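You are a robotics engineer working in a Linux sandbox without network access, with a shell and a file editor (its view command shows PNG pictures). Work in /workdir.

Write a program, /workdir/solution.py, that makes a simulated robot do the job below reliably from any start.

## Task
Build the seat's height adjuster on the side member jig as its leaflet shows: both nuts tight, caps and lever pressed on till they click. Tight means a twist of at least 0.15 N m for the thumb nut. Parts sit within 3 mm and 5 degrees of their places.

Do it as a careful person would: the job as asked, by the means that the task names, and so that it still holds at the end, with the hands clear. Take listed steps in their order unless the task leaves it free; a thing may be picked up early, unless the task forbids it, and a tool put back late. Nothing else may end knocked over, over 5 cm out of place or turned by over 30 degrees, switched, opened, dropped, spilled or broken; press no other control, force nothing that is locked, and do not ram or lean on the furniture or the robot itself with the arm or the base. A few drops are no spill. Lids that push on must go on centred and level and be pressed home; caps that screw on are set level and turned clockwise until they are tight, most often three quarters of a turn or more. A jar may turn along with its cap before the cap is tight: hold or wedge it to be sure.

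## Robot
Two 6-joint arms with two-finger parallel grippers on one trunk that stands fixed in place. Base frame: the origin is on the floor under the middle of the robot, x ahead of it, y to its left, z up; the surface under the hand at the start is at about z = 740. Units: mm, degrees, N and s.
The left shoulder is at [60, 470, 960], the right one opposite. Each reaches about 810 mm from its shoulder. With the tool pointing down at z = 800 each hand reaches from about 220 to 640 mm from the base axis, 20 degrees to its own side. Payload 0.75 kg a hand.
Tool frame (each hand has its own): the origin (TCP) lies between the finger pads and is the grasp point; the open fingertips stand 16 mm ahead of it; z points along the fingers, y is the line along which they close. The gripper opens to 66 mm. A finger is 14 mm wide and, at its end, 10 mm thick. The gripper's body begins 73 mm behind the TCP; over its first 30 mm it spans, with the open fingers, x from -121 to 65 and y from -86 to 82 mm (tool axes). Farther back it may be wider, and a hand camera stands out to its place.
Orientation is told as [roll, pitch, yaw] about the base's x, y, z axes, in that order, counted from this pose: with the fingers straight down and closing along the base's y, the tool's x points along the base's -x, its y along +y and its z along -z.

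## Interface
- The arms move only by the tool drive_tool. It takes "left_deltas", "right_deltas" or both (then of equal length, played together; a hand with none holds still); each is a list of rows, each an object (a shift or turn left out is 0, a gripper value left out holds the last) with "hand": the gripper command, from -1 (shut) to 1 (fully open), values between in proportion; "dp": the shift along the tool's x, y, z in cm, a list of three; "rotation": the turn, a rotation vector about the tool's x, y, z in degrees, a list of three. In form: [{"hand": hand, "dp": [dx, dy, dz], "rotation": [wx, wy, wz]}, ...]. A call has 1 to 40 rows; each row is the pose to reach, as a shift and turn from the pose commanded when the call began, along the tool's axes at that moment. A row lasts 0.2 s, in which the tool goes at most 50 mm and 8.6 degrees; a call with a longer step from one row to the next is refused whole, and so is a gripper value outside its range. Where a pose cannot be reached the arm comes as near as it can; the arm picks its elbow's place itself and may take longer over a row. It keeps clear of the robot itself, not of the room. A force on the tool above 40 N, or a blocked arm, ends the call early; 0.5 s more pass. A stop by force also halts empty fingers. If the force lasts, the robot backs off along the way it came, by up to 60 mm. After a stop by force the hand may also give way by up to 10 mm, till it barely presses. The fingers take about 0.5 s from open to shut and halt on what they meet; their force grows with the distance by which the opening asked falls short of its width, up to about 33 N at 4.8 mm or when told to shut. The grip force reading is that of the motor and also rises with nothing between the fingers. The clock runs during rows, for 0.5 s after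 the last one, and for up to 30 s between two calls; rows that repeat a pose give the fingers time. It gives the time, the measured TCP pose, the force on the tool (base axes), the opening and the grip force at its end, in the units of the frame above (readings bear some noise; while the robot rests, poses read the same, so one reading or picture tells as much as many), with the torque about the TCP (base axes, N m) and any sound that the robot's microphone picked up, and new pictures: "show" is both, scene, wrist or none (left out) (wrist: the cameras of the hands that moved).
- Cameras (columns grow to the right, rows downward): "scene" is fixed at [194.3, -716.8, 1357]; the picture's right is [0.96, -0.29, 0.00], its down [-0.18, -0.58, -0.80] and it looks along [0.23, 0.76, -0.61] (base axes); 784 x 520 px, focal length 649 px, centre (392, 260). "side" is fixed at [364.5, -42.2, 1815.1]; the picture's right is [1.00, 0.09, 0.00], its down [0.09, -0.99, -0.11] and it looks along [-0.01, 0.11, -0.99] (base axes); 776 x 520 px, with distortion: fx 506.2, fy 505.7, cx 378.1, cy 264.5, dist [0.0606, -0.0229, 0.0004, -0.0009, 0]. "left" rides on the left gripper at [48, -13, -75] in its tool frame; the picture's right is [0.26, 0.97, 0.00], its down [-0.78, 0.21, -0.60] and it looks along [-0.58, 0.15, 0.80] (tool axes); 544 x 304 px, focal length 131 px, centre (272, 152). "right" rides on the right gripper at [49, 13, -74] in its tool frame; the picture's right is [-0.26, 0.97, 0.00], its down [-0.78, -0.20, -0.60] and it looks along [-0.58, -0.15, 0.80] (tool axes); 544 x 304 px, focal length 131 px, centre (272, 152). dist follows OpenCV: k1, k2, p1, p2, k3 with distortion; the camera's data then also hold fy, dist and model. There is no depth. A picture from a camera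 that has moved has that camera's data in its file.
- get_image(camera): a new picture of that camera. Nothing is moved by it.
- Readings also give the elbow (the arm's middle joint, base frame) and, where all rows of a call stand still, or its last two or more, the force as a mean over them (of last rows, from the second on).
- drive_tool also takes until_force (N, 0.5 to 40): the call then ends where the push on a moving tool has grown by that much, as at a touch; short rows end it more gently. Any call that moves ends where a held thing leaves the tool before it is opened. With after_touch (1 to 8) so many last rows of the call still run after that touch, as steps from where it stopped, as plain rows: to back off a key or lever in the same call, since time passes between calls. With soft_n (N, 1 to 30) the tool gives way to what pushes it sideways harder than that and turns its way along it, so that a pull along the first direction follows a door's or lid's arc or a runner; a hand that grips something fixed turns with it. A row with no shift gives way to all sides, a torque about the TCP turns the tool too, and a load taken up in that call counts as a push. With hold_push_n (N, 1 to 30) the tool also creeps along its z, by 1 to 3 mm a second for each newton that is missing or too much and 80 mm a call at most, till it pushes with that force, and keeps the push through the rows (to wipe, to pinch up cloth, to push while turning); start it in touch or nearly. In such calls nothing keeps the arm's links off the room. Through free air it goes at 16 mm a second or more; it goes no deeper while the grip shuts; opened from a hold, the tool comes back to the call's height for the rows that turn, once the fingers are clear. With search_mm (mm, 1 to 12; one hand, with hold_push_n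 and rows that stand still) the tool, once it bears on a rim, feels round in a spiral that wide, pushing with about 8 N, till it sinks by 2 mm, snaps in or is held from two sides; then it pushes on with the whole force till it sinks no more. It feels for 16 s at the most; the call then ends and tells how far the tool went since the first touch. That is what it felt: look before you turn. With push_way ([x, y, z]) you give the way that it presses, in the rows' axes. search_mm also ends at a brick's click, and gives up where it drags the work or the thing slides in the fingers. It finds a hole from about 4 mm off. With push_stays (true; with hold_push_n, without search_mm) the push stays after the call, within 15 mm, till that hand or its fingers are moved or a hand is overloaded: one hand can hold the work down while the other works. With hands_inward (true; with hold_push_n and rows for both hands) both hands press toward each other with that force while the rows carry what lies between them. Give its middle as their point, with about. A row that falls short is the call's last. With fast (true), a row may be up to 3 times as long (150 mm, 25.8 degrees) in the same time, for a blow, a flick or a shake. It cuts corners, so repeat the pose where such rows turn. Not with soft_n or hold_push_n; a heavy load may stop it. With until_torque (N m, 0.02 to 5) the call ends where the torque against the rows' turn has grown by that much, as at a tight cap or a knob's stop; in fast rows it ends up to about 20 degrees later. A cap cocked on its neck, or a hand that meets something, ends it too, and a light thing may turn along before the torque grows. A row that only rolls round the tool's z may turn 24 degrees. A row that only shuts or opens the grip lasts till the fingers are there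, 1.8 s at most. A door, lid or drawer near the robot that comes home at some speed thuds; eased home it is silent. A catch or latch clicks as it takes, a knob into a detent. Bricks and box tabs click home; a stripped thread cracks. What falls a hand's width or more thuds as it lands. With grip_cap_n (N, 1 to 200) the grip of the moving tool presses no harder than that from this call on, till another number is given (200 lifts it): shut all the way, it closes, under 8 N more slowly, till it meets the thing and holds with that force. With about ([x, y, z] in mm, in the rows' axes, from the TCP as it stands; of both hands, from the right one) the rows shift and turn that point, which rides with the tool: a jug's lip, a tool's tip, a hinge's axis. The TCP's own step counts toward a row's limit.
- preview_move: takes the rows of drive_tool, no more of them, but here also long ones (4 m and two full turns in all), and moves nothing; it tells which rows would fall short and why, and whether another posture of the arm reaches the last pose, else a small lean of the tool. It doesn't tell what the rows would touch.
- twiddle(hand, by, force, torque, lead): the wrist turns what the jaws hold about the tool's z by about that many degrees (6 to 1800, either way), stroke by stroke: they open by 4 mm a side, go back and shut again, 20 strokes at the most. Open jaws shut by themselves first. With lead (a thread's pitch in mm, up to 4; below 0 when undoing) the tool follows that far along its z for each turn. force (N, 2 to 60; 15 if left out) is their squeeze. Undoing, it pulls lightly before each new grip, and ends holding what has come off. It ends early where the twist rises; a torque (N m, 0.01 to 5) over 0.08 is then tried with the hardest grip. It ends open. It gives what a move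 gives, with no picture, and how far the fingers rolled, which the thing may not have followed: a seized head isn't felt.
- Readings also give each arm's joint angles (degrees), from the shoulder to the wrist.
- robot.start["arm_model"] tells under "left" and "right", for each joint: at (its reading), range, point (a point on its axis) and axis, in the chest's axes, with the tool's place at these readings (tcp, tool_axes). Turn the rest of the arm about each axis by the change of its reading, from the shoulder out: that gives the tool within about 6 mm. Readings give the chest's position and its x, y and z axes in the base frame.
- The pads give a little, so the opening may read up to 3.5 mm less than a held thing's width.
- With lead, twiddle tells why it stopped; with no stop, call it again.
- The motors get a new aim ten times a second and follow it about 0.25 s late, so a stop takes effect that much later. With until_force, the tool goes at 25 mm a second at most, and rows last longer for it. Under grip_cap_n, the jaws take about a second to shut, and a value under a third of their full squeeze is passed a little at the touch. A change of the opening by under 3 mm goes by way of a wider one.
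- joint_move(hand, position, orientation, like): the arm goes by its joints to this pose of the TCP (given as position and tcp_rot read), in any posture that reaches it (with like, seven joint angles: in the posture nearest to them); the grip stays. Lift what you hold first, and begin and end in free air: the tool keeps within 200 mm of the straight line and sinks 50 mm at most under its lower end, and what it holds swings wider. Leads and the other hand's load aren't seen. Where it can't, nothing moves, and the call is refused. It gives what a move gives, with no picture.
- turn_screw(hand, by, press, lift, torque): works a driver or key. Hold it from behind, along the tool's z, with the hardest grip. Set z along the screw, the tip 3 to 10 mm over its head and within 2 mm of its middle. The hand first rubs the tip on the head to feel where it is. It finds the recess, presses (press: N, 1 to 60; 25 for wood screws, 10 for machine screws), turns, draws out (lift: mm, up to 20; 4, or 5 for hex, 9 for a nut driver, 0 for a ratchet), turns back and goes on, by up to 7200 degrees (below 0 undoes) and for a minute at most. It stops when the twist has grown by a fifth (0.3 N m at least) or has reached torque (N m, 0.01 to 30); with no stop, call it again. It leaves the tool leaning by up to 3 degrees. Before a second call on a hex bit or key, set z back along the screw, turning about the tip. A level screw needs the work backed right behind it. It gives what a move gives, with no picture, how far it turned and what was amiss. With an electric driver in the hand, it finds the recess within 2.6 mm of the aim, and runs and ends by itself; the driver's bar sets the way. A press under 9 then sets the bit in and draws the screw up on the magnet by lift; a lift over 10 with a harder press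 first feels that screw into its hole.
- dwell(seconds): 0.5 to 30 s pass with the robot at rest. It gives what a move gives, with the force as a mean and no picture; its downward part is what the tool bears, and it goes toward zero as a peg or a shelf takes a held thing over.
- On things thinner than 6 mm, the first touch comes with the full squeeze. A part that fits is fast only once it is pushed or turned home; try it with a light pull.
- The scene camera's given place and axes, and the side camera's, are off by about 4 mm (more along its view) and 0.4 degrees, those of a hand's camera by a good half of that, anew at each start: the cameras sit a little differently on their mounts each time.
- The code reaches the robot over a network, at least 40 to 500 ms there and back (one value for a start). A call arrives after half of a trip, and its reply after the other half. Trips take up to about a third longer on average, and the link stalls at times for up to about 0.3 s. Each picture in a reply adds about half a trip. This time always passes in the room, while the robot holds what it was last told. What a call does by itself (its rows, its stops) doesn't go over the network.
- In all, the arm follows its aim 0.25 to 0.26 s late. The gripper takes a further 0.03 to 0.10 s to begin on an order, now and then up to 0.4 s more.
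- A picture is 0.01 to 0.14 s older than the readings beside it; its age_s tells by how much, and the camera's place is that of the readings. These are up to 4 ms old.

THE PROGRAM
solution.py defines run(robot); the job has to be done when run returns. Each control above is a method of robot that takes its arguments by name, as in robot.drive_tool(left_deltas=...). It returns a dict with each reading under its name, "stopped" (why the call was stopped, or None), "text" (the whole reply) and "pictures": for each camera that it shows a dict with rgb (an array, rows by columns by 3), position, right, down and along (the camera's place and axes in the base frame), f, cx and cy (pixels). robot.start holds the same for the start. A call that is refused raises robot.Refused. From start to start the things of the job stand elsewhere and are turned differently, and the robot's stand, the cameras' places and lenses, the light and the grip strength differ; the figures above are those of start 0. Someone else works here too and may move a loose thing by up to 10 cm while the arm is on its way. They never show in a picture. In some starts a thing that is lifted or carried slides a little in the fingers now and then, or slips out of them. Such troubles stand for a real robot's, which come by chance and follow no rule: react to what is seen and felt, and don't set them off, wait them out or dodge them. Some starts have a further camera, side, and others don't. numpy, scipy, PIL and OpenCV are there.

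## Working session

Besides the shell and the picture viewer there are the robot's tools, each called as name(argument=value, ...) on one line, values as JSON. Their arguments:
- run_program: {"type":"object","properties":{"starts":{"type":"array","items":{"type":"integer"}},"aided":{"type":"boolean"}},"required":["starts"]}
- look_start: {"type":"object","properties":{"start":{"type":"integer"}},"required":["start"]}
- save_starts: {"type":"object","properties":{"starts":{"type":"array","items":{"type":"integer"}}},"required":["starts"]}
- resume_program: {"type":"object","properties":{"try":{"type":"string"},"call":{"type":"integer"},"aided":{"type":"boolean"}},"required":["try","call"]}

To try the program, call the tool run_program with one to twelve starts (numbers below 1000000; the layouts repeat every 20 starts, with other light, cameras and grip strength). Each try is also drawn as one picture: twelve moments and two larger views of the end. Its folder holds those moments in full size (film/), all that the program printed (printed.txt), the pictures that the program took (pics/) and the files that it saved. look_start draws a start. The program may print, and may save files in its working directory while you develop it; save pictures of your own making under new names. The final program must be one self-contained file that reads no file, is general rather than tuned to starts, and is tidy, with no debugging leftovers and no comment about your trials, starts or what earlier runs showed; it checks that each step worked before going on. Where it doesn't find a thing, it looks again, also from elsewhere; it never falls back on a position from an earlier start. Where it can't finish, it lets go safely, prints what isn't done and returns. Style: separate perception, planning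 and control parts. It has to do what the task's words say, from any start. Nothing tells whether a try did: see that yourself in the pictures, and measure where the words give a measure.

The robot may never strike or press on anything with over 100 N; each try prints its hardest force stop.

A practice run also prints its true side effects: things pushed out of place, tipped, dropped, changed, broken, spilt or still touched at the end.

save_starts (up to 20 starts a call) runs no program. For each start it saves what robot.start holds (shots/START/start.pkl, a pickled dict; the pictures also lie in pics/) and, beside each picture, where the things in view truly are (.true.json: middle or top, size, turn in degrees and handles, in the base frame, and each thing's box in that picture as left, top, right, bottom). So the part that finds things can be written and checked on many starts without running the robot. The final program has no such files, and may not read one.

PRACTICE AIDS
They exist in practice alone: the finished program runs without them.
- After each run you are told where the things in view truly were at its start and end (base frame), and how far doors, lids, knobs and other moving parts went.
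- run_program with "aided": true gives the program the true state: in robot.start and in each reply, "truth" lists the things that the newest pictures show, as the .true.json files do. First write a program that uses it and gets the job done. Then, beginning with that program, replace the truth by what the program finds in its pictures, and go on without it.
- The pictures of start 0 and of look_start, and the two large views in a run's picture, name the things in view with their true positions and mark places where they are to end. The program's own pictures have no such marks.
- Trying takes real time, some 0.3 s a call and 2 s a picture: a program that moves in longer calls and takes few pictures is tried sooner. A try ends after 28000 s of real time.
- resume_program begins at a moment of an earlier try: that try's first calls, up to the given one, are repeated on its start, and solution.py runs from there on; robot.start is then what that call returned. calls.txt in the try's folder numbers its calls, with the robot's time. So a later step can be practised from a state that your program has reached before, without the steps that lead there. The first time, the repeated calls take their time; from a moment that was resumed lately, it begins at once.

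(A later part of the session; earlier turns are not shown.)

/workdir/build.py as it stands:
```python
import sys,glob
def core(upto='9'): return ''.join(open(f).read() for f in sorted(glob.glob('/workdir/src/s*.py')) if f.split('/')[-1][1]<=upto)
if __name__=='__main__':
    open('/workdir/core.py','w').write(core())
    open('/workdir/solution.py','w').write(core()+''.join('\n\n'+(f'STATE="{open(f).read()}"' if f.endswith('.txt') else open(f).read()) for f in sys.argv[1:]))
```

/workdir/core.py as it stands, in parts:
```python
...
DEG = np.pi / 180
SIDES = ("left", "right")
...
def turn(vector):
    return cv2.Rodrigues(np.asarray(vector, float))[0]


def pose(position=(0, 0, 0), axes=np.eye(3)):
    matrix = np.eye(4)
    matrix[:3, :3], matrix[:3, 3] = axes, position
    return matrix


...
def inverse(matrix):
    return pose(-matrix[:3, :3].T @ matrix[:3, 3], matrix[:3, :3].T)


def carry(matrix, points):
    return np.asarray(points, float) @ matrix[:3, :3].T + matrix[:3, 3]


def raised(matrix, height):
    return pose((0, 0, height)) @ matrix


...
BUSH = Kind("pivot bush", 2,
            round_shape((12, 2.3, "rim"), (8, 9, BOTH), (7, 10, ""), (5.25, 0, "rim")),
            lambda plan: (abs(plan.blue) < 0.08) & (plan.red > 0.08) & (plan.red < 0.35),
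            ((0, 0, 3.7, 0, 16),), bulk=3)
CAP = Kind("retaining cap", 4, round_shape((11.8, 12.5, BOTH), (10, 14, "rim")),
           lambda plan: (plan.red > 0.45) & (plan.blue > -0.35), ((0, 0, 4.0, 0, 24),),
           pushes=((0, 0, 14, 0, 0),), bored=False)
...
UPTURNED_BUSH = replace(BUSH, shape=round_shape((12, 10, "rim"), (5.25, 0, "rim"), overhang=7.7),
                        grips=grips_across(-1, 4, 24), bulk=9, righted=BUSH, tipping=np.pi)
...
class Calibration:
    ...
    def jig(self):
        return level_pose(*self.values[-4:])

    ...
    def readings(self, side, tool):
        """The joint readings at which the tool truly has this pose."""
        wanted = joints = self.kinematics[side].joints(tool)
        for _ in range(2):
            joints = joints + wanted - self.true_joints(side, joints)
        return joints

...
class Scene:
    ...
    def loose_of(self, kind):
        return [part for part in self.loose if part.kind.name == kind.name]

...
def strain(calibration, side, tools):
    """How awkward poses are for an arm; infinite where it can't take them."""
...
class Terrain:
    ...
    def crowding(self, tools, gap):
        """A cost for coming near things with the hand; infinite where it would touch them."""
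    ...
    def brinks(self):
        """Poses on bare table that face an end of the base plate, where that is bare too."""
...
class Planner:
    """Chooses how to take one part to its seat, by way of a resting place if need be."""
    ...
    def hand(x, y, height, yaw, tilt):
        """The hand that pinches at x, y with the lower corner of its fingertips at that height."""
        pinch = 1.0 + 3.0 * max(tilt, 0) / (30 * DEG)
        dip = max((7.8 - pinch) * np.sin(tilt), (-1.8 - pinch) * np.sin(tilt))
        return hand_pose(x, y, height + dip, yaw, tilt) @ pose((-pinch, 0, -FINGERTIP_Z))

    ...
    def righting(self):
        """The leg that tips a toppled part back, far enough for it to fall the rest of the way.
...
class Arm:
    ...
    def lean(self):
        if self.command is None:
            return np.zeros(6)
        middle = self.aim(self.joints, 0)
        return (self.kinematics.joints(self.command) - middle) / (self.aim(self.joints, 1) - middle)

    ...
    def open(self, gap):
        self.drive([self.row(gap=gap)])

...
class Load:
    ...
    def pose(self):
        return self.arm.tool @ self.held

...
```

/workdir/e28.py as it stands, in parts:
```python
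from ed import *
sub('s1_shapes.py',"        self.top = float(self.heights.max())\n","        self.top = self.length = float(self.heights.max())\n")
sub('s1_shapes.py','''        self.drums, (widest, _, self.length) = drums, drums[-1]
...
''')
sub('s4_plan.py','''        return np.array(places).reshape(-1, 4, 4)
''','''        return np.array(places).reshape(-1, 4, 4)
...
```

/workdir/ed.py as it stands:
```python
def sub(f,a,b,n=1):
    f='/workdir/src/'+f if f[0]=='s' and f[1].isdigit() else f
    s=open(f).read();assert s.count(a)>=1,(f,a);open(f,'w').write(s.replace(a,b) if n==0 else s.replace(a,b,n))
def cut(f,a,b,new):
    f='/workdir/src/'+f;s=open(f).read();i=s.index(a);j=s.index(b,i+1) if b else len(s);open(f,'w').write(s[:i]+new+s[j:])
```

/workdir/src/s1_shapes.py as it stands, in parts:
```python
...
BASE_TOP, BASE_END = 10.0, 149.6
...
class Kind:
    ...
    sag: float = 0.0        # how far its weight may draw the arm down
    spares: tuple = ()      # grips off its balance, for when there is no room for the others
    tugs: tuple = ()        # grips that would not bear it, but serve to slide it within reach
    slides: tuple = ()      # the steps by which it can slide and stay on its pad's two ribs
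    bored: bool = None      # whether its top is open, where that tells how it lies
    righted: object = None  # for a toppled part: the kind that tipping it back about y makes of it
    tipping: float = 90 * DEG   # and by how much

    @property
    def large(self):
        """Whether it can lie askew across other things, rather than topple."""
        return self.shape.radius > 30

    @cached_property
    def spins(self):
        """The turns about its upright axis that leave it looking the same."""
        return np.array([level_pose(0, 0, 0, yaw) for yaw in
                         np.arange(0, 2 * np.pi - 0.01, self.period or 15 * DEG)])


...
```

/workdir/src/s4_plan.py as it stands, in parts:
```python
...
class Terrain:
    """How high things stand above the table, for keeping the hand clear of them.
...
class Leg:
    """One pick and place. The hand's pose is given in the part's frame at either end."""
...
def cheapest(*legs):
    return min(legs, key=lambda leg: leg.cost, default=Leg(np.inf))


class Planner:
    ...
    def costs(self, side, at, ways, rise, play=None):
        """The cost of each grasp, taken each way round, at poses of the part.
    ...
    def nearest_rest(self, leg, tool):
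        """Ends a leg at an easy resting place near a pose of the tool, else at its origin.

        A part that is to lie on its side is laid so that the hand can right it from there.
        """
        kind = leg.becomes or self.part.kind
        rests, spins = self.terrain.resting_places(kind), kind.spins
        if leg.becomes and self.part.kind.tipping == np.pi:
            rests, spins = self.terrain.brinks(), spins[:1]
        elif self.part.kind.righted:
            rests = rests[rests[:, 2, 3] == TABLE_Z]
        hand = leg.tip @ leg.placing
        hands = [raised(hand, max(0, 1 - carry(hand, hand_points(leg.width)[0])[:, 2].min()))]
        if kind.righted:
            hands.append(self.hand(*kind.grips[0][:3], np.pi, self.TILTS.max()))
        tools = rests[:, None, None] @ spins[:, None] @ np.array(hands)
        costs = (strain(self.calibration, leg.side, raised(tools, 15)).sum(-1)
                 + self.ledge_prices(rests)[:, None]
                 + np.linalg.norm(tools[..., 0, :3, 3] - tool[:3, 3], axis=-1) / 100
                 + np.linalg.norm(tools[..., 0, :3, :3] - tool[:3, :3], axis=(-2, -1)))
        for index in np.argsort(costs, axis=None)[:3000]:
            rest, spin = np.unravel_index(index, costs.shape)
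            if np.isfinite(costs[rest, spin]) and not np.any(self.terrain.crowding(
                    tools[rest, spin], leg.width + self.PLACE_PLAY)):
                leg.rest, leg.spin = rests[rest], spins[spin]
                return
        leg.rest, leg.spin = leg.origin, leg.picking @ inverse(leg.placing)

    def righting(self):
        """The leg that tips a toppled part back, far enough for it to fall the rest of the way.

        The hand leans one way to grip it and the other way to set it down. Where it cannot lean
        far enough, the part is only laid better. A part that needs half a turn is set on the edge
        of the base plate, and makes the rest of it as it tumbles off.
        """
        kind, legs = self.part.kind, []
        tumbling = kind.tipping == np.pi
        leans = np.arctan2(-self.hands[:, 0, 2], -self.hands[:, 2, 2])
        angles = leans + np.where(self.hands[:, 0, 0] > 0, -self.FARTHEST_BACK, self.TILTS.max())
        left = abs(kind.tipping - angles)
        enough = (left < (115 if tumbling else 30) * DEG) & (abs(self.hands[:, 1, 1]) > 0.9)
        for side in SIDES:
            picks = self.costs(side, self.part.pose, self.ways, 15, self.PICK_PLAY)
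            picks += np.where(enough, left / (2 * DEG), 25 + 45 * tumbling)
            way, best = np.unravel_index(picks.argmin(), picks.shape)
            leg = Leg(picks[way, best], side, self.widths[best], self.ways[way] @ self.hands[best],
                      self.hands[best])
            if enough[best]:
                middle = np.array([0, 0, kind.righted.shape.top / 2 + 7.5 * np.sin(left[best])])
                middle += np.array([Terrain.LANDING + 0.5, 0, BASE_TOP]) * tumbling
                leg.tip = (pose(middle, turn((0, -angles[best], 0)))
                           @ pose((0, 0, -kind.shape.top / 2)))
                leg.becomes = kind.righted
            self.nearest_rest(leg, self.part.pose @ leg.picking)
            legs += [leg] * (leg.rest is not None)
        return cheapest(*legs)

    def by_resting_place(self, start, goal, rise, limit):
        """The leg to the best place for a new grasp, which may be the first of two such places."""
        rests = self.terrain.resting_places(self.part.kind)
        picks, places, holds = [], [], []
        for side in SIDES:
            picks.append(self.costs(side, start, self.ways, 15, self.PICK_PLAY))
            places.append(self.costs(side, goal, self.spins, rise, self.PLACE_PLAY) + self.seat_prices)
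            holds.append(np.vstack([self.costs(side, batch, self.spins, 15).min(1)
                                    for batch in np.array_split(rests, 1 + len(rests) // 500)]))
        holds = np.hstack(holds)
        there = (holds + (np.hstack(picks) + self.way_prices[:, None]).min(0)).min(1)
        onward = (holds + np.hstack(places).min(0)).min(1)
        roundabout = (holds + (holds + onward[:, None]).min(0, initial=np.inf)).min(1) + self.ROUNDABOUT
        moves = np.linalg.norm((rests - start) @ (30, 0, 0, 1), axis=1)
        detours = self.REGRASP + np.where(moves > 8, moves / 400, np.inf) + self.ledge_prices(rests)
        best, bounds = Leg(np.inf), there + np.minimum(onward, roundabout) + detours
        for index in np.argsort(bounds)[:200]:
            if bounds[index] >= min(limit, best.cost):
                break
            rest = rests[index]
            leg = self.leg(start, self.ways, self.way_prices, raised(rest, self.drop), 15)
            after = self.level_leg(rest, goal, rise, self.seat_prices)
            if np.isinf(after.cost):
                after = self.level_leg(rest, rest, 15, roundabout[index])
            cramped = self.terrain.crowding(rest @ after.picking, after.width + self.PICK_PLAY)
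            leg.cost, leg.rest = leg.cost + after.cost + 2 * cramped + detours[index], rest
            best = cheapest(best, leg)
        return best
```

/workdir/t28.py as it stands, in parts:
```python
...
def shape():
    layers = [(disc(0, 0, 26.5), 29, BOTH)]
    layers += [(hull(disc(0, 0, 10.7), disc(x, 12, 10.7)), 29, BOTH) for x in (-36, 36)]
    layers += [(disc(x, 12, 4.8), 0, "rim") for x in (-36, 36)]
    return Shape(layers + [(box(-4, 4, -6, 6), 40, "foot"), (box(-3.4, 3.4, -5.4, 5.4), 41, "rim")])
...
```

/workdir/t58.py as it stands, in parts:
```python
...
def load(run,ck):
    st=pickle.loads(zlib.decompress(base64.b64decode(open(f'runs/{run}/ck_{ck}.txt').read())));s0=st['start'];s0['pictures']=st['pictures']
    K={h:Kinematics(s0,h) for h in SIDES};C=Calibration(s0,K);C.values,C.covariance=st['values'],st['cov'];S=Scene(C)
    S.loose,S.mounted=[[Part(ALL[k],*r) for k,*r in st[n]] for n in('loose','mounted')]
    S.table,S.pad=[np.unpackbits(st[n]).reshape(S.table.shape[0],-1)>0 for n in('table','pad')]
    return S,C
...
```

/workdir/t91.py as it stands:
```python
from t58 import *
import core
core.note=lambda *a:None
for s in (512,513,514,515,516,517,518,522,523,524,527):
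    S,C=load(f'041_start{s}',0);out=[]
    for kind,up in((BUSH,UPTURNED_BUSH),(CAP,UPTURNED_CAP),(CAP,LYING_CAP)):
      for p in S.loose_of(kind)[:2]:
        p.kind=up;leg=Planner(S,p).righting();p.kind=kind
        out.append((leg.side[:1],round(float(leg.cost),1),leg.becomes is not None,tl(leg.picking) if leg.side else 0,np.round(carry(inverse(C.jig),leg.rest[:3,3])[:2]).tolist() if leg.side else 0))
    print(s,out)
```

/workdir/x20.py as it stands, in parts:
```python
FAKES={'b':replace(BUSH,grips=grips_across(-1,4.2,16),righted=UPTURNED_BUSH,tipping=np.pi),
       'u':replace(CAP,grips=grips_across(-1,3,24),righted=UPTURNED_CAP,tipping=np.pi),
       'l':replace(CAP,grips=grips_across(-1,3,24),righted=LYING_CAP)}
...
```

```bash
cd /workdir && cat > t92.py <<'E'
from t58 import *
import core
core.note=lambda *a:None
for s in (512,513,514,515,516,518,522,523,527):
    S,C=load(f'041_start{s}',0);p=S.loose_of(BUSH)[0];p.kind=UPTURNED_BUSH;P=Planner(S,p);T=P.terrain;B=T.brinks();loc=carry(inverse(C.jig),B[:,:3,3])
    print(s,C.jig[:2,3],'front',np.round(loc[loc[:,1]>0,0]),'rear',np.round(loc[loc[:,1]<0,0]))
    for side in SIDES:
      for name,h in (('+44',P.hand(-1,0,4,np.pi,44*DEG)),('-31',P.hand(-1,0,4,0,-31*DEG))):
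        tip=pose((14.5,0,22.2),turn((0,-75*DEG,0)))@pose((0,0,-5));tools=B@tip@h
        st=strain(C,side,raised(tools,15));cr=T.crowding(tools,32)
        print('   ',side,name,[(st[m].min(initial=99).round(1).item(),cr[m].min(initial=99).item()) for m in (loc[:,1]>0,loc[:,1]<0)],C.readings(side,tools[np.argmax(loc[:,1]*(1 if side=='left' else -1))])/DEG)
E
python3 t92.py
```

```text
512 [ 366.83 -143.65] front [-10.] rear [-35. -30. -25. -20. -15. -10.  -5.   0.   5.  10.  15.  20.  25.  30.  35.  40.  45.  50.  55.  60.]
    left +44 [(0.7, 99.0), (99.0, 0.0)] [ -49.34   52.16   81.33  -41.19   30.12 -102.41]
    left -31 [(99.0, 99.0), (99.0, 0.0)] [-46.41  52.62  87.73 -78.28  29.84 115.32]
    right +44 [(99.0, 99.0), (0.8, 0.0)] [ 12.95  32.91 122.98  63.38  32.72  47.53]
    right -31 [(99.0, 99.0), (1.6, 0.0)] [   6.26   38.05  123.59   76.7    43.81 -151.63]
513 [371.15  64.18] front [-30. -25. -20. -15. -10.] rear [-35. -30. -25. -20. -15. -10.  -5.   0.   5.  10.  15.]
    left +44 [(1.2, 0.0), (99.0, 0.0)] [-25.77  35.41 117.14 -68.68  29.06 -53.53]
    left -31 [(99.0, 0.0), (99.0, 0.0)] [-20.1   39.34 119.53 -88.87  39.51 151.17]
    right +44 [(99.0, 0.0), (0.9, 0.0)] [ 43.12  42.39 100.72  59.95  27.49  84.78]
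    right -31 [(99.0, 0.0), (99.0, 0.0)] [  39.29   44.32  105.57   94.1    33.94 -131.5 ]
514 [420.5   11.85] front [-30. -25. -20. -15. -10.] rear [-30. -25. -20. -15. -10.  -5.  -0.   5.  10.  15.  20.  25.  30.  35.  40.  45.  50.  55.  60.  65.  70.]
    left +44 [(0.9, 0.0), (99.0, 0.0)] [-29.79  42.93 100.55 -55.44  32.64 -69.46]
    left -31 [(99.0, 0.0), (99.0, 0.0)] [-25.3   45.52 103.79 -79.58  39.45 136.89]
    right +44 [(99.0, 0.0), (0.6, 0.0)] [33.42 43.67 98.75 53.85 31.66 77.88]
    right -31 [(99.0, 0.0), (1.3, 0.0)] [  29.16   45.94  102.51   80.17   37.83 -130.45]
515 [420.55   9.66] front [-35. -30. -25. -20. -15. -10.] rear [-35. -30. -25. -20. -15. -10.  -5.   0.   5.  10.  15.  20.  25.  30.  35.  40.  45.  50.  55.  60.  65.  70.]
    left +44 [(0.9, 0.0), (99.0, 0.0)] [-28.31  43.53  98.8  -56.67  34.78 -75.87]
    left -31 [(99.0, 0.0), (99.0, 0.0)] [-23.87  46.05 102.03 -80.52  41.24 130.01]
    right +44 [(99.0, 0.0), (0.7, 0.0)] [33.69 43.06 99.73 56.38 30.91 79.85]
    right -31 [(99.0, 0.0), (1.4, 0.0)] [  29.38   45.4   103.5    83.08   37.47 -129.04]
516 [414.9   11.02] front [-35. -30. -25. -20. -15. -10.] rear [-35. -30. -25. -20. -15. -10.  -5.   0.   5.  10.  15.  20.  25.  30.  35.  40.  45.  50.  55.  60.  65.  70.]
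    left +44 [(0.9, 0.0), (99.0, 0.0)] [-29.99  41.57 103.04 -59.36  31.18 -71.45]
    left -31 [(99.0, 0.0), (99.0, 0.0)] [-25.38  44.3  106.27 -83.7   38.6  135.43]
    right +44 [(99.0, 0.0), (0.6, 0.0)] [ 34.69  42.66 101.12  54.07  27.32  78.51]
    right -31 [(99.0, 0.0), (1.3, 0.0)] [  30.4    44.98  104.96   81.     33.87 -130.6 ]
518 [416.06   7.75] front [-35. -30. -25. -20.] rear [-30. -25. -20. -15. -10.  -5.  -0.   5.  10.  15.  20.  25.  30.  35.  40.  45.  50.  55.  60.  65.  70.]
    left +44 [(0.8, 0.0), (99.0, 0.0)] [-31.55  42.61 101.85 -54.46  32.16 -74.9 ]
    left -31 [(99.0, 0.0), (99.0, 0.0)] [-26.99  45.29 105.13 -78.93  39.4  132.03]
    right +44 [(99.0, 0.0), (0.7, 0.0)] [33.02 42.89 99.77 56.9  28.81 76.09]
    right -31 [(99.0, 0.0), (1.5, 0.0)] [  28.72   45.21  103.53   83.39   35.21 -132.52]
522 [368.18  62.36] front [-30. -25. -20. -15. -10.] rear [-35. -30. -25. -20. -15. -10.  -5.   0.   5.  10.  15.  20.  25.]
    left +44 [(1.2, 0.0), (99.0, 0.0)] [-26.19  35.25 117.44 -69.5   29.67 -57.46]
    left -31 [(99.0, 0.0), (99.0, 0.0)] [-20.45  39.26 119.87 -89.61  40.33 147.32]
    right +44 [(99.0, 0.0), (0.9, 0.0)] [ 43.09  42.19 101.13  60.31  25.84  77.46]
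    right -31 [(99.0, 0.0), (99.0, 0.0)] [  39.27   44.12  106.     94.68   32.36 -139.06]
523 [416.41 -39.34] front [-35. -30. -25. -20. -15. -10.] rear [-35. -30. -25. -20. -15. -10.  -5.   0.   5.  10.  15.  20.  25.  30.  35.  40.  45.  50.  55.  60.  65.  70.]
    left +44 [(0.8, 0.0), (99.0, 0.0)] [-38.07  44.2   97.16 -52.92  27.62 -85.32]
    left -31 [(99.0, 0.0), (99.0, 0.0)] [-34.09  46.14 101.5  -82.32  33.07 125.88]
    right +44 [(99.0, 0.0), (0.8, 0.0)] [ 25.22  40.19 105.9   62.48  33.05  66.78]
    right -31 [(99.0, 0.0), (1.6, 0.0)] [  20.3    43.3   108.61   84.47   41.24 -138.15]
527 [418.03 111.76] front [-35. -30. -25. -20. -15. -10.] rear [-35. -30. -25. -20. -15. -10.  -5.  -0.   5.  10.  15.  20.  25.  30.  35.  40.  45.  50.  55.  60.  65.  70.]
    left +44 [(0.9, 0.0), (99.0, 0.0)] [-14.74  37.74 111.49 -59.82  35.39 -55.02]
    left -31 [(99.0, 0.0), (99.0, 0.0)] [ -9.19  41.75 112.65 -76.24  44.68 145.02]
    right +44 [(99.0, 0.0), (0.6, 0.0)] [43.81 50.97 82.31 45.39 31.31 93.4 ]
    right -31 [(99.0, 0.0), (1.2, 0.0)] [  40.62   51.73   88.09   78.52   32.14 -120.41]
```

```bash
cd /workdir && cat > e30.py <<'E'
from ed import *
cut('s4_plan.py','        kind, legs = self.part.kind, []\n        tumbling','    def by_resting_place','''        kind, legs, backward = self.part.kind, [], self.hands[:, 0, 0] > 0
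        leans = np.arctan2(-self.hands[:, 0, 2], -self.hands[:, 2, 2])
        angles = leans + np.where(backward, -self.FARTHEST_BACK, self.TILTS.max())
        left = abs(kind.tipping - angles)
        enough = (left < (115 if kind.tumbles else 30) * DEG) & (abs(self.hands[:, 1, 1]) > 0.9)
        prices = np.where(enough, left / (2 * DEG), 25 + 45 * kind.tumbles)
        for side, chosen in product(SIDES, (enough & backward, enough & ~backward, ~enough)):
            picks = self.costs(side, self.part.pose, self.ways, 15, self.PICK_PLAY)
            picks += np.where(chosen, prices, np.inf)
            way, best = np.unravel_index(picks.argmin(), picks.shape)
            leg = Leg(picks[way, best], side, self.widths[best], self.ways[way] @ self.hands[best],
                      self.hands[best])
            if enough[best]:
                middle = np.array([0, 0, kind.righted.shape.top / 2 + 7.5 * np.sin(left[best])])
                middle += np.array([Terrain.LANDING + 0.5, 0, BASE_TOP]) * kind.tumbles
                leg.tip = (pose(middle, turn((0, -angles[best], 0)))
                           @ pose((0, 0, -kind.shape.top / 2)))
                leg.becomes = kind.righted
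            if leg.cost < cheapest(*legs).cost:
                self.nearest_rest(leg, self.part.pose @ leg.picking)
                legs += [leg] * (leg.rest is not None)
        return cheapest(*legs)

''')
sub('s4_plan.py',"self.part.kind.tipping == np.pi","self.part.kind.tumbles")
sub('s4_plan.py','''            hands.append(self.hand(*kind.grips[0][:3], np.pi, self.TILTS.max()))
''','''            lean = (0, self.FARTHEST_BACK) if kind.tumbles else (np.pi, self.TILTS.max())
            hands.append(self.hand(*kind.grips[0][:3], *lean))
''')
sub('s4_plan.py',"A part that is to lie on its side is laid so","A part that will not be upright yet is laid so")
sub('s1_shapes.py','''    @cached_property
    def spins''','''    @property
    def tumbles(self):
        """Whether it has to be tipped farther than a hand can lean."""
        return self.tipping > 120 * DEG

    @cached_property
    def spins''')
E
python3 e30.py; python3 build.py dev.py x20.py; timeout 550 python3 t91.py
```

```text
512 [('r', 70.4, False, 8, [140.0, -125.0]), ('r', 59.1, True, 44, [60.0, -164.0]), ('l', 70.2, False, 0, [31.0, 204.0]), ('r', 59.2, True, 24, [60.0, -164.0]), ('l', 11.1, True, 31, [15.0, 339.0]), ('l', 11.4, True, 31, [-59.0, 233.0])]
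513 [('l', 57.5, True, 44, [-20.0, 164.0]), ('l', 57.2, True, 44, [-20.0, 164.0]), ('l', 60.1, True, 40, [-30.0, 164.0]), ('l', 59.0, True, 40, [-30.0, 164.0]), ('l', 15.1, True, 40, [-45.0, 176.0]), ('l', 9.7, True, 31, [-60.0, 206.0])]
514 [('l', 57.4, True, 44, [-25.0, 164.0]), ('l', 57.4, True, 44, [-30.0, 164.0]), ('l', 57.3, True, 44, [-20.0, 164.0]), ('r', 57.7, True, 44, [-20.0, -164.0]), ('l', 9.8, True, 31, [24.0, 228.0]), ('l', 14.6, True, 24, [-21.0, 213.0])]
515 [('l', 59.7, True, 44, [-35.0, 164.0]), ('l', 59.4, True, 44, [-35.0, 164.0]), ('l', 57.2, True, 44, [-20.0, 164.0]), ('l', 57.5, True, 44, [-20.0, 164.0]), ('l', 9.7, True, 31, [-22.0, 230.0]), ('l', 24.4, True, 30, [38.0, 201.0])]
516 [('l', 57.4, True, 44, [-35.0, 164.0]), ('l', 59.1, True, 40, [-35.0, 164.0]), ('l', 57.3, True, 44, [-20.0, 164.0]), ('l', 57.2, True, 44, [-30.0, 164.0]), ('l', 9.8, True, 31, [28.0, 214.0]), ('l', 9.7, True, 31, [-47.0, 229.0])]
517 [('l', 57.3, True, 44, [-35.0, 164.0]), ('l', 57.3, True, 44, [-35.0, 164.0]), ('l', 57.5, True, 44, [-20.0, 164.0]), ('r', 56.5, True, 31, [70.0, -164.0]), ('l', 25.4, False, 6, [-19.0, 307.0]), ('l', 25.2, False, 0, [-33.0, 277.0])]
518 [('l', 57.4, True, 44, [-20.0, 164.0]), ('l', 57.3, True, 44, [-20.0, 164.0]), ('l', 57.2, True, 44, [-20.0, 164.0]), ('l', 60.0, True, 40, [-30.0, 164.0]), ('l', 11.6, True, 31, [-33.0, 217.0]), ('l', 14.0, True, 24, [-93.0, 201.0])]
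522 [('l', 57.8, True, 44, [-30.0, 164.0]), ('l', 57.6, True, 44, [-20.0, 164.0]), ('l', 57.2, True, 44, [-20.0, 164.0]), ('l', 70.7, False, 6, [-58.0, 193.0]), ('l', 9.6, True, 31, [92.0, 208.0]), ('l', 25.7, False, 6, [-59.0, 192.0])]
523 [('l', 57.2, True, 44, [-35.0, 164.0]), ('l', 57.5, True, 44, [-20.0, 164.0]), ('l', 57.3, True, 44, [-20.0, 164.0]), ('l', 57.1, True, 44, [-30.0, 164.0]), ('l', 9.6, True, 31, [15.0, 309.0]), ('l', 9.7, True, 31, [-45.0, 220.0])]
524 [('l', 54.6, True, 31, [-15.0, 164.0]), ('l', 55.4, True, 31, [-30.0, 164.0]), ('l', 55.1, True, 31, [-20.0, 164.0]), ('l', 54.9, True, 31, [-20.0, 164.0]), ('l', 26.5, False, 24, [7.0, 342.0]), ('l', 15.9, True, 24, [-36.0, 237.0])]
527 [('l', 57.5, True, 44, [-15.0, 164.0]), ('r', 57.5, True, 44, [-25.0, -164.0]), ('l', 57.3, True, 44, [-20.0, 164.0]), ('l', 57.4, True, 44, [-30.0, 164.0]), ('l', 9.6, True, 31, [-93.0, -217.0]), ('l', 9.6, True, 31, [-93.0, -217.0])]
```

```bash
cd /workdir && python3 - <<'E'
from ed import *
sub('s4_plan.py','''            lean = (0, self.FARTHEST_BACK) if kind.tumbles else (np.pi, self.TILTS.max())
            hands.append(self.hand(*kind.grips[0][:3], *lean))
''','''            hands.append(self.hand(*kind.grips[0][:3], np.pi, self.TILTS.max()))
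''')
E
python3 build.py dev.py x20.py
```

```text
(no output)
```

run_program(starts=[513,514,517,524])

```text
start 513: the program ran to its end; ended at 125 s after 47 calls; force stops 0; side effects: none; picture: runs/043_start513/film.png
truly, at the start (base frame, mm): pivot bush middle [314.0, 354.0, 745.0], turned -126.0 degrees; pivot bush middle [430.0, 306.0, 745.0], turned -75.0 degrees; front link middle [559.0, 309.0, 755.0], turned -96.0 degrees; toothed link middle [540.0, 131.0, 755.0], turned -96.0 degrees; ratchet unit middle [542.0, -28.0, 760.0], turned -109.0 degrees; retaining cap middle [356.0, 263.0, 747.0], turned -170.0 degrees; retaining cap middle [290.0, 267.0, 747.0], turned -116.0 degrees; retaining cap middle [407.0, 354.0, 747.0], turned 11.0 degrees; retaining cap middle [257.0, 147.0, 747.0], turned 116.0 degrees; thumb nut middle [564.0, -173.0, 748.0], turned -100.0 degrees; thumb nut middle [445.0, -270.0, 748.0], turned -132.0 degrees; height lever middle [477.0, -124.0, 748.0], turned 0.0 degrees; hub cap middle [352.0, -248.0, 747.0], turned -20.0 degrees; link pad middle [549.0, 213.0, 746.0], turned -96.0 degrees
truly, at the end (base frame, mm): pivot bush middle [314.0, 354.0, 745.0], turned -126.0 degrees; pivot bush middle [430.0, 306.0, 745.0], turned -75.0 degrees; front link middle [559.0, 309.0, 755.0], turned -96.0 degrees; toothed link middle [540.0, 131.0, 755.0], turned -96.0 degrees; ratchet unit middle [542.0, -28.0, 760.0], turned -109.0 degrees; retaining cap middle [356.0, 263.0, 747.0], turned -170.0 degrees; retaining cap middle [290.0, 267.0, 747.0], turned -116.0 degrees; retaining cap middle [407.0, 354.0, 747.0], turned 11.0 degrees; retaining cap middle [257.0, 147.0, 747.0], turned 116.0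 degrees; thumb nut middle [564.0, -173.0, 748.0], turned -100.0 degrees; thumb nut middle [445.0, -270.0, 748.0], turned -132.0 degrees; height lever middle [477.0, -124.0, 748.0], turned 0.0 degrees; hub cap middle [352.0, -248.0, 747.0], turned -20.0 degrees; gear middle [380.0, -680.0, 754.0], turned 90.0 degrees; knurled nut middle [545.0, -420.0, 748.0], turned 90.0 degrees; gearbox cover middle [549.0, -510.0, 748.0], turned -90.0 degrees
GAVE UP b min() iterable argument is empty
GAVE UP u min() iterable argument is empty
GAVE UP l min() iterable argument is empty
The height adjuster is built.

start 514: the program ran to its end; ended at 118 s after 49 calls; force stops 0; side effects: none; picture: runs/043_start514/film.png
truly, at the start (base frame, mm): pivot bush middle [322.0, 355.0, 745.0], turned 87.0 degrees; pivot bush middle [347.0, 219.0, 745.0], turned -7.0 degrees; front link middle [612.0, 265.0, 755.0], turned -89.0 degrees; toothed link middle [613.0, 85.0, 755.0], turned -89.0 degrees; ratchet unit middle [625.0, -100.0, 760.0], turned 164.0 degrees; retaining cap middle [349.0, 285.0, 747.0], turned -90.0 degrees; retaining cap middle [444.0, 239.0, 747.0], turned 8.0 degrees; retaining cap middle [308.0, 25.0, 747.0], turned 66.0 degrees; retaining cap middle [493.0, 249.0, 747.0], turned -103.0 degrees; thumb nut middle [296.0, -121.0, 748.0], turned 133.0 degrees; thumb nut middle [331.0, -380.0, 748.0], turned -75.0 degrees; height lever middle [407.0, -242.0, 748.0], turned -155.0 degrees; hub cap middle [544.0, -283.0, 747.0], turned -59.0 degrees; link pad middle [613.0, 168.0, 746.0], turned -89.0 degrees
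truly, at the end (base frame, mm): pivot bush middle [322.0, 355.0, 745.0], turned 87.0 degrees; pivot bush middle [347.0, 219.0, 745.0], turned -7.0 degrees; front link middle [612.0, 265.0, 755.0], turned -89.0 degrees; toothed link middle [613.0, 85.0, 755.0], turned -89.0 degrees; ratchet unit middle [625.0, -100.0, 760.0], turned 164.0 degrees; retaining cap middle [349.0, 285.0, 747.0], turned -90.0 degrees; retaining cap middle [444.0, 239.0, 747.0], turned 8.0 degrees; retaining cap middle [308.0, 25.0, 747.0], turned 66.0 degrees; retaining cap middle [493.0, 249.0, 747.0], turned -103.0 degrees; thumb nut middle [296.0, -121.0, 748.0], turned 133.0 degrees; thumb nut middle [331.0, -380.0, 748.0], turned -75.0 degrees; height lever middle [407.0, -242.0, 748.0], turned -155.0 degrees; hub cap middle [544.0, -283.0, 747.0], turned -59.0 degrees; knurled nut middle [595.0, -470.0, 748.0], turned 90.0 degrees; gear middle [430.0, -730.0, 754.0], turned 90.0 degrees; gearbox cover middle [599.0, -560.0, 748.0], turned -90.0 degrees
GAVE UP b min() iterable argument is empty
GAVE UP u min() iterable argument is empty
GAVE UP l min() iterable argument is empty
The height adjuster is built.

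start 517: the program ran to its end; ended at 119 s after 47 calls; force stops 0; side effects: none; picture: runs/043_start517/film.png
truly, at the start (base frame, mm): pivot bush middle [289.0, 163.0, 745.0], turned 85.0 degrees; pivot bush middle [293.0, 115.0, 745.0], turned 91.0 degrees; front link middle [558.0, 79.0, 755.0], turned -88.0 degrees; toothed link middle [563.0, -100.0, 755.0], turned -88.0 degrees; ratchet unit middle [563.0, -257.0, 760.0], turned -106.0 degrees; retaining cap middle [387.0, 143.0, 747.0], turned 87.0 degrees; retaining cap middle [408.0, 73.0, 747.0], turned 39.0 degrees; retaining cap middle [462.0, 91.0, 747.0], turned 42.0 degrees; retaining cap middle [581.0, 192.0, 747.0], turned -82.0 degrees; thumb nut middle [263.0, -71.0, 748.0], turned -159.0 degrees; thumb nut middle [453.0, -511.0, 748.0], turned -69.0 degrees; height lever middle [498.0, -416.0, 748.0], turned -43.0 degrees; hub cap middle [288.0, -340.0, 747.0], turned -61.0 degrees; link pad middle [561.0, -18.0, 746.0], turned -88.0 degrees; height adjuster leaflet middle [737.0, -4.0, 873.0], turned -88.0 degrees
truly, at the end (base frame, mm): pivot bush middle [289.0, 163.0, 745.0], turned 85.0 degrees; pivot bush middle [293.0, 115.0, 745.0], turned 91.0 degrees; front link middle [558.0, 79.0, 755.0], turned -88.0 degrees; toothed link middle [563.0, -100.0, 755.0], turned -88.0 degrees; ratchet unit middle [563.0, -257.0, 760.0], turned -106.0 degrees; retaining cap middle [387.0, 143.0, 747.0], turned 87.0 degrees; retaining cap middle [408.0, 73.0, 747.0], turned 39.0 degrees; retaining cap middle [462.0, 91.0, 747.0], turned 42.0 degrees; retaining cap middle [581.0, 192.0, 747.0], turned -82.0 degrees; thumb nut middle [263.0, -71.0, 748.0], turned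 -159.0 degrees; thumb nut middle [453.0, -511.0, 748.0], turned -69.0 degrees; height lever middle [498.0, -416.0, 748.0], turned -43.0 degrees; hub cap middle [288.0, -340.0, 747.0], turned -61.0 degrees; knurled nut middle [545.0, -620.0, 748.0], turned 90.0 degrees; orange work shirt middle [517.0, 680.0, 742.0]; gearbox cover middle [549.0, -710.0, 748.0], turned -90.0 degrees
GAVE UP b min() iterable argument is empty
GAVE UP u min() iterable argument is empty
GAVE UP l min() iterable argument is empty
The height adjuster is built.

start 524: the program ran to its end; ended at 146 s after 56 calls; force stops 0; side effects: none; picture: runs/043_start524/film.png
truly, at the start (base frame, mm): pivot bush middle [346.0, 144.0, 745.0], turned -152.0 degrees; pivot bush middle [315.0, -20.0, 745.0], turned -9.0 degrees; front link middle [571.0, 21.0, 755.0], turned -85.0 degrees; toothed link middle [586.0, -158.0, 755.0], turned -85.0 degrees; ratchet unit middle [591.0, -346.0, 760.0], turned 80.0 degrees; retaining cap middle [525.0, 152.0, 747.0], turned 94.0 degrees; retaining cap middle [366.0, 39.0, 747.0], turned -149.0 degrees; retaining cap middle [397.0, 131.0, 747.0], turned 19.0 degrees; retaining cap middle [325.0, 96.0, 747.0], turned 160.0 degrees; thumb nut middle [309.0, -106.0, 748.0], turned 40.0 degrees; thumb nut middle [362.0, -371.0, 748.0], turned -110.0 degrees; height lever middle [473.0, -496.0, 748.0], turned 14.0 degrees; hub cap middle [423.0, -392.0, 747.0], turned 177.0 degrees; link pad middle [580.0, -76.0, 746.0], turned -85.0 degrees; knurled nut middle [595.0, -670.0, 748.0], turned 90.0 degrees; height adjuster leaflet middle [800.0, -104.0, 873.0], turned -82.0 degrees
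truly, at the end (base frame, mm): pivot bush middle [346.0, 144.0, 745.0], turned -152.0 degrees; pivot bush middle [315.0, -20.0, 745.0], turned -9.0 degrees; front link middle [571.0, 21.0, 755.0], turned -85.0 degrees; toothed link middle [586.0, -158.0, 755.0], turned -85.0 degrees; ratchet unit middle [591.0, -346.0, 760.0], turned 80.0 degrees; retaining cap middle [525.0, 152.0, 747.0], turned 94.0 degrees; retaining cap middle [366.0, 39.0, 747.0], turned -149.0 degrees; retaining cap middle [397.0, 131.0, 747.0], turned 19.0 degrees; retaining cap middle [325.0, 96.0, 747.0], turned 160.0 degrees; thumb nut middle [309.0, -106.0, 748.0], turned 40.0 degrees; thumb nut middle [362.0, -371.0, 748.0], turned -110.0 degrees; height lever middle [473.0, -496.0, 748.0], turned 14.0 degrees; hub cap middle [423.0, -392.0, 747.0], turned 177.0 degrees; orange work shirt middle [567.0, 630.0, 742.0]; knurled nut middle [595.0, -670.0, 748.0], turned 90.0 degrees; gearbox cover middle [599.0, -760.0, 748.0], turned -90.0 degrees
GAVE UP b min() iterable argument is empty
GAVE UP u min() iterable argument is empty
GAVE UP l min() iterable argument is empty
The height adjuster is built.
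```

```bash
cd /workdir && tail -5 runs/043_start513/notes.txt; cat > t93.py <<'E'
from t58 import *
import core
core.note=lambda *a:None
exec(open('x20.py').read().split('def topple')[0])
S,C=load('041_start513',0)
for how,kind in(('b',BUSH),('u',CAP),('l',CAP)):
  for p in S.loose_of(kind):
    p.kind=FAKES[how];leg=Planner(S,p).righting();p.kind=kind;print(how,leg.cost,leg.becomes is not None)
E
python3 t93.py; cat x9.py; grep -n "def survey" -A12 src/s6_survey.py
```

```text
40    sight 57 0.86
40 GAVE UP b min() iterable argument is empty
42 GAVE UP u min() iterable argument is empty
44 GAVE UP l min() iterable argument is empty
46 wall 212.81 t 120.8
b 70.35659345392277 False
b 70.23169019331111 False
u 70.34293197274346 False
u 70.17228501519185 False
u 70.1710589788072 False
u 70.17101250349099 False
l 15.120599048690309 True
l 9.649742964705618 True
l 9.550759460746796 True
l 9.549716360499762 True
def run(robot):
    job=make_job(robot)
    try:
        if 'STATE' not in globals(): job.surveyor.survey()
        del job.to_do[:len(job.scene.mounted)]
        while job.to_do:
            checkpoint(job,len(job.scene.mounted));job.mount(job.to_do[0]);job.to_do.pop(0)
    except Trouble as t: note('GAVE UP',t)
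    finally:
        save(job.rig)
    job.finish()
110:    def survey(self):
111-        views = []
112-        for side in SIDES:
113-            arm = self.rig.use(side)
114-            views += self.calibrate(arm) + self.scan(arm)
115-        for view in views:
116-            self.calibration.place_camera(view)
117-            self.scene.update(view)
```

```bash
cd /workdir && sed -i 's/righted=UPTURNED_BUSH,/righted=BUSH,/; s/righted=UPTURNED_CAP,/righted=CAP,/' x20.py && python3 t93.py && python3 build.py dev.py x20.py
```

```text
b 57.54167235040607 True
b 57.188845381760615 True
u 60.12059904869031 True
u 58.96521823321606 True
u 57.36010278289521 True
u 57.20051425463439 True
l 15.120599048690309 True
l 9.649742964705618 True
l 9.550759460746796 True
l 9.549716360499762 True
```

run_program(starts=[513,514,517,524])

```text
start 513: the program ran to its end; ended at 535 s after 253 calls; force stops 0; side effects: none; picture: runs/044_start513/film.png
truly, at the start (base frame, mm): pivot bush middle [314.0, 354.0, 745.0], turned -126.0 degrees; pivot bush middle [430.0, 306.0, 745.0], turned -75.0 degrees; front link middle [559.0, 309.0, 755.0], turned -96.0 degrees; toothed link middle [540.0, 131.0, 755.0], turned -96.0 degrees; ratchet unit middle [542.0, -28.0, 760.0], turned -109.0 degrees; retaining cap middle [356.0, 263.0, 747.0], turned -170.0 degrees; retaining cap middle [290.0, 267.0, 747.0], turned -116.0 degrees; retaining cap middle [407.0, 354.0, 747.0], turned 11.0 degrees; retaining cap middle [257.0, 147.0, 747.0], turned 116.0 degrees; thumb nut middle [564.0, -173.0, 748.0], turned -100.0 degrees; thumb nut middle [445.0, -270.0, 748.0], turned -132.0 degrees; height lever middle [477.0, -124.0, 748.0], turned 0.0 degrees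; hub cap middle [352.0, -248.0, 747.0], turned -20.0 degrees; link pad middle [549.0, 213.0, 746.0], turned -96.0 degrees
truly, at the end (base frame, mm): pivot bush middle [314.0, 354.0, 745.0], turned -126.0 degrees; pivot bush middle [400.0, 175.0, 771.0], turned -105.0 degrees; front link middle [559.0, 309.0, 755.0], turned -96.0 degrees; toothed link middle [540.0, 131.0, 755.0], turned -96.0 degrees; ratchet unit middle [542.0, -28.0, 760.0], turned -109.0 degrees; retaining cap middle [305.0, -55.0, 783.0], turned 147.0 degrees; retaining cap middle [290.0, 267.0, 747.0], turned -116.0 degrees; retaining cap middle [305.0, 145.0, 783.0], turned -157.0 degrees; retaining cap middle [257.0, 147.0, 747.0], turned 116.0 degrees; thumb nut middle [564.0, -173.0, 748.0], turned -100.0 degrees; thumb nut middle [445.0, -270.0, 748.0], turned -132.0 degrees; height lever middle [477.0, -124.0, 748.0], turned 0.0 degrees; hub cap middle [352.0, -248.0, 747.0], turned -20.0 degrees; gear middle [380.0, -680.0, 754.0], turned 90.0 degrees; knurled nut middle [545.0, -420.0, 748.0], turned 90.0 degrees; gearbox cover middle [549.0, -510.0, 748.0], turned -90.0 degrees
bush on the front pivot: the fingers missed the pivot bush
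bush on the front pivot: the pivot bush is not where it was
RECOVERED b
cap on the front rail pin: the retaining cap does not lie as it seemed to
RECOVERED u
cap on the rear rail pin: the retaining cap does not lie as it seemed to
RECOVERED l
The height adjuster is built.

start 514: the program ran to its end; ended at 499 s after 254 calls; force stops 1, the hardest at 40 N; side effects: none; picture: runs/044_start514/film.png
truly, at the start (base frame, mm): pivot bush middle [322.0, 355.0, 745.0], turned 87.0 degrees; pivot bush middle [347.0, 219.0, 745.0], turned -7.0 degrees; front link middle [612.0, 265.0, 755.0], turned -89.0 degrees; toothed link middle [613.0, 85.0, 755.0], turned -89.0 degrees; ratchet unit middle [625.0, -100.0, 760.0], turned 164.0 degrees; retaining cap middle [349.0, 285.0, 747.0], turned -90.0 degrees; retaining cap middle [444.0, 239.0, 747.0], turned 8.0 degrees; retaining cap middle [308.0, 25.0, 747.0], turned 66.0 degrees; retaining cap middle [493.0, 249.0, 747.0], turned -103.0 degrees; thumb nut middle [296.0, -121.0, 748.0], turned 133.0 degrees; thumb nut middle [331.0, -380.0, 748.0], turned -75.0 degrees; height lever middle [407.0, -242.0, 748.0], turned -155.0 degrees; hub cap middle [544.0, -283.0, 747.0], turned -59.0 degrees; link pad middle [613.0, 168.0, 746.0], turned -89.0 degrees
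truly, at the end (base frame, mm): pivot bush middle [450.0, 126.0, 771.0], turned 39.0 degrees; pivot bush middle [347.0, 219.0, 745.0], turned -7.0 degrees; front link middle [612.0, 265.0, 755.0], turned -89.0 degrees; toothed link middle [613.0, 85.0, 755.0], turned -89.0 degrees; ratchet unit middle [625.0, -100.0, 760.0], turned 164.0 degrees; retaining cap middle [392.0, 193.0, 747.0], turned 84.0 degrees; retaining cap middle [355.0, -105.0, 783.0], turned -141.0 degrees; retaining cap middle [308.0, 25.0, 747.0], turned 66.0 degrees; retaining cap middle [493.0, 249.0, 747.0], turned -103.0 degrees; thumb nut middle [296.0, -121.0, 748.0], turned 133.0 degrees; thumb nut middle [331.0, -380.0, 748.0], turned -75.0 degrees; height lever middle [407.0, -242.0, 748.0], turned -155.0 degrees; hub cap middle [544.0, -283.0, 747.0], turned -59.0 degrees; knurled nut middle [595.0, -470.0, 748.0], turned 90.0 degrees; gear middle [430.0, -730.0, 754.0], turned 90.0 degrees; gearbox cover middle [599.0, -560.0, 748.0], turned -90.0 degrees
bush on the front pivot: the fingers missed the pivot bush
bush on the front pivot: the pivot bush is not where it was
bush on the front pivot: the pivot bush is not where it was
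RECOVERED b
cap on the front rail pin: the retaining cap does not lie as it seemed to
cap on the front rail pin: the retaining cap does not lie as it seemed to
cap on the front rail pin: the retaining cap does not lie as it seemed to
cap on the front rail pin: the retaining cap does not lie as it seemed to
GAVE UP u the cap on the front rail pin was given up
cap on the rear rail pin: the retaining cap does not lie as it seemed to
RECOVERED l
The height adjuster is built.

start 517: the program ran to its end; ended at 634 s after 314 calls; force stops 0; side effects: none; picture: runs/044_start517/film.png
truly, at the start (base frame, mm): pivot bush middle [289.0, 163.0, 745.0], turned 85.0 degrees; pivot bush middle [293.0, 115.0, 745.0], turned 91.0 degrees; front link middle [558.0, 79.0, 755.0], turned -88.0 degrees; toothed link middle [563.0, -100.0, 755.0], turned -88.0 degrees; ratchet unit middle [563.0, -257.0, 760.0], turned -106.0 degrees; retaining cap middle [387.0, 143.0, 747.0], turned 87.0 degrees; retaining cap middle [408.0, 73.0, 747.0], turned 39.0 degrees; retaining cap middle [462.0, 91.0, 747.0], turned 42.0 degrees; retaining cap middle [581.0, 192.0, 747.0], turned -82.0 degrees; thumb nut middle [263.0, -71.0, 748.0], turned -159.0 degrees; thumb nut middle [453.0, -511.0, 748.0], turned -69.0 degrees; height lever middle [498.0, -416.0, 748.0], turned -43.0 degrees; hub cap middle [288.0, -340.0, 747.0], turned -61.0 degrees; link pad middle [561.0, -18.0, 746.0], turned -88.0 degrees; height adjuster leaflet middle [737.0, -4.0, 873.0], turned -88.0 degrees
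truly, at the end (base frame, mm): pivot bush middle [289.0, 163.0, 745.0], turned 85.0 degrees; pivot bush middle [400.0, -25.0, 771.0], turned 96.0 degrees; front link middle [558.0, 79.0, 755.0], turned -88.0 degrees; toothed link middle [563.0, -100.0, 755.0], turned -88.0 degrees; ratchet unit middle [563.0, -257.0, 760.0], turned -106.0 degrees; retaining cap middle [387.0, 123.0, 747.0], turned 103.0 degrees; retaining cap middle [305.0, -55.0, 783.0], turned 134.0 degrees; retaining cap middle [462.0, 91.0, 747.0], turned 42.0 degrees; retaining cap middle [581.0, 192.0, 747.0], turned -82.0 degrees; thumb nut middle [263.0, -71.0, 748.0], turned -159.0 degrees; thumb nut middle [453.0, -511.0, 748.0], turned -69.0 degrees; height lever middle [498.0, -416.0, 748.0], turned -43.0 degrees; hub cap middle [288.0, -340.0, 747.0], turned -61.0 degrees; knurled nut middle [545.0, -620.0, 748.0], turned 90.0 degrees; orange work shirt middle [517.0, 680.0, 742.0]; gearbox cover middle [549.0, -710.0, 748.0], turned -90.0 degrees
bush on the front pivot: the pivot bush does not lie as it seemed to
bush on the front pivot: the pivot bush is not where it was
RECOVERED b
cap on the front rail pin: the retaining cap does not lie as it seemed to
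cap on the front rail pin: the retaining cap is not where it was
RECOVERED u
cap on the rear rail pin: the retaining cap does not lie as it seemed to
cap on the rear rail pin: the retaining cap is not where it was
cap on the rear rail pin: the retaining cap does not lie as it seemed to
GAVE UP l the cap on the rear rail pin was given up
The height adjuster is built.

start 524: the program ran to its end; ended at 725 s after 350 calls; force stops 0; side effects: none; picture: runs/044_start524/film.png
truly, at the start (base frame, mm): pivot bush middle [346.0, 144.0, 745.0], turned -152.0 degrees; pivot bush middle [315.0, -20.0, 745.0], turned -9.0 degrees; front link middle [571.0, 21.0, 755.0], turned -85.0 degrees; toothed link middle [586.0, -158.0, 755.0], turned -85.0 degrees; ratchet unit middle [591.0, -346.0, 760.0], turned 80.0 degrees; retaining cap middle [525.0, 152.0, 747.0], turned 94.0 degrees; retaining cap middle [366.0, 39.0, 747.0], turned -149.0 degrees; retaining cap middle [397.0, 131.0, 747.0], turned 19.0 degrees; retaining cap middle [325.0, 96.0, 747.0], turned 160.0 degrees; thumb nut middle [309.0, -106.0, 748.0], turned 40.0 degrees; thumb nut middle [362.0, -371.0, 748.0], turned -110.0 degrees; height lever middle [473.0, -496.0, 748.0], turned 14.0 degrees; hub cap middle [423.0, -392.0, 747.0], turned 177.0 degrees; link pad middle [580.0, -76.0, 746.0], turned -85.0 degrees; knurled nut middle [595.0, -670.0, 748.0], turned 90.0 degrees; height adjuster leaflet middle [800.0, -104.0, 873.0], turned -82.0 degrees
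truly, at the end (base frame, mm): pivot bush middle [451.0, -75.0, 771.0], turned -126.0 degrees; pivot bush middle [315.0, -20.0, 745.0], turned -9.0 degrees; front link middle [571.0, 21.0, 755.0], turned -85.0 degrees; toothed link middle [586.0, -158.0, 755.0], turned -85.0 degrees; ratchet unit middle [591.0, -346.0, 760.0], turned 80.0 degrees; retaining cap middle [525.0, 152.0, 747.0], turned 94.0 degrees; retaining cap middle [366.0, 39.0, 747.0], turned -149.0 degrees; retaining cap middle [355.0, -305.0, 783.0], turned 5.0 degrees; retaining cap middle [355.0, -105.0, 783.0], turned -64.0 degrees; thumb nut middle [309.0, -106.0, 748.0], turned 40.0 degrees; thumb nut middle [362.0, -371.0, 748.0], turned -110.0 degrees; height lever middle [473.0, -496.0, 748.0], turned 14.0 degrees; hub cap middle [423.0, -392.0, 747.0], turned 177.0 degrees; orange work shirt middle [567.0, 630.0, 742.0]; knurled nut middle [595.0, -670.0, 748.0], turned 90.0 degrees; gearbox cover middle [599.0, -760.0, 748.0], turned -90.0 degrees
RECOVERED b
cap on the front rail pin: the retaining cap does not lie as it seemed to
RECOVERED u
cap on the rear rail pin: the retaining cap does not lie as it seemed to
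cap on the rear rail pin: the retaining cap is not where it was
RECOVERED l
The height adjuster is built.
```

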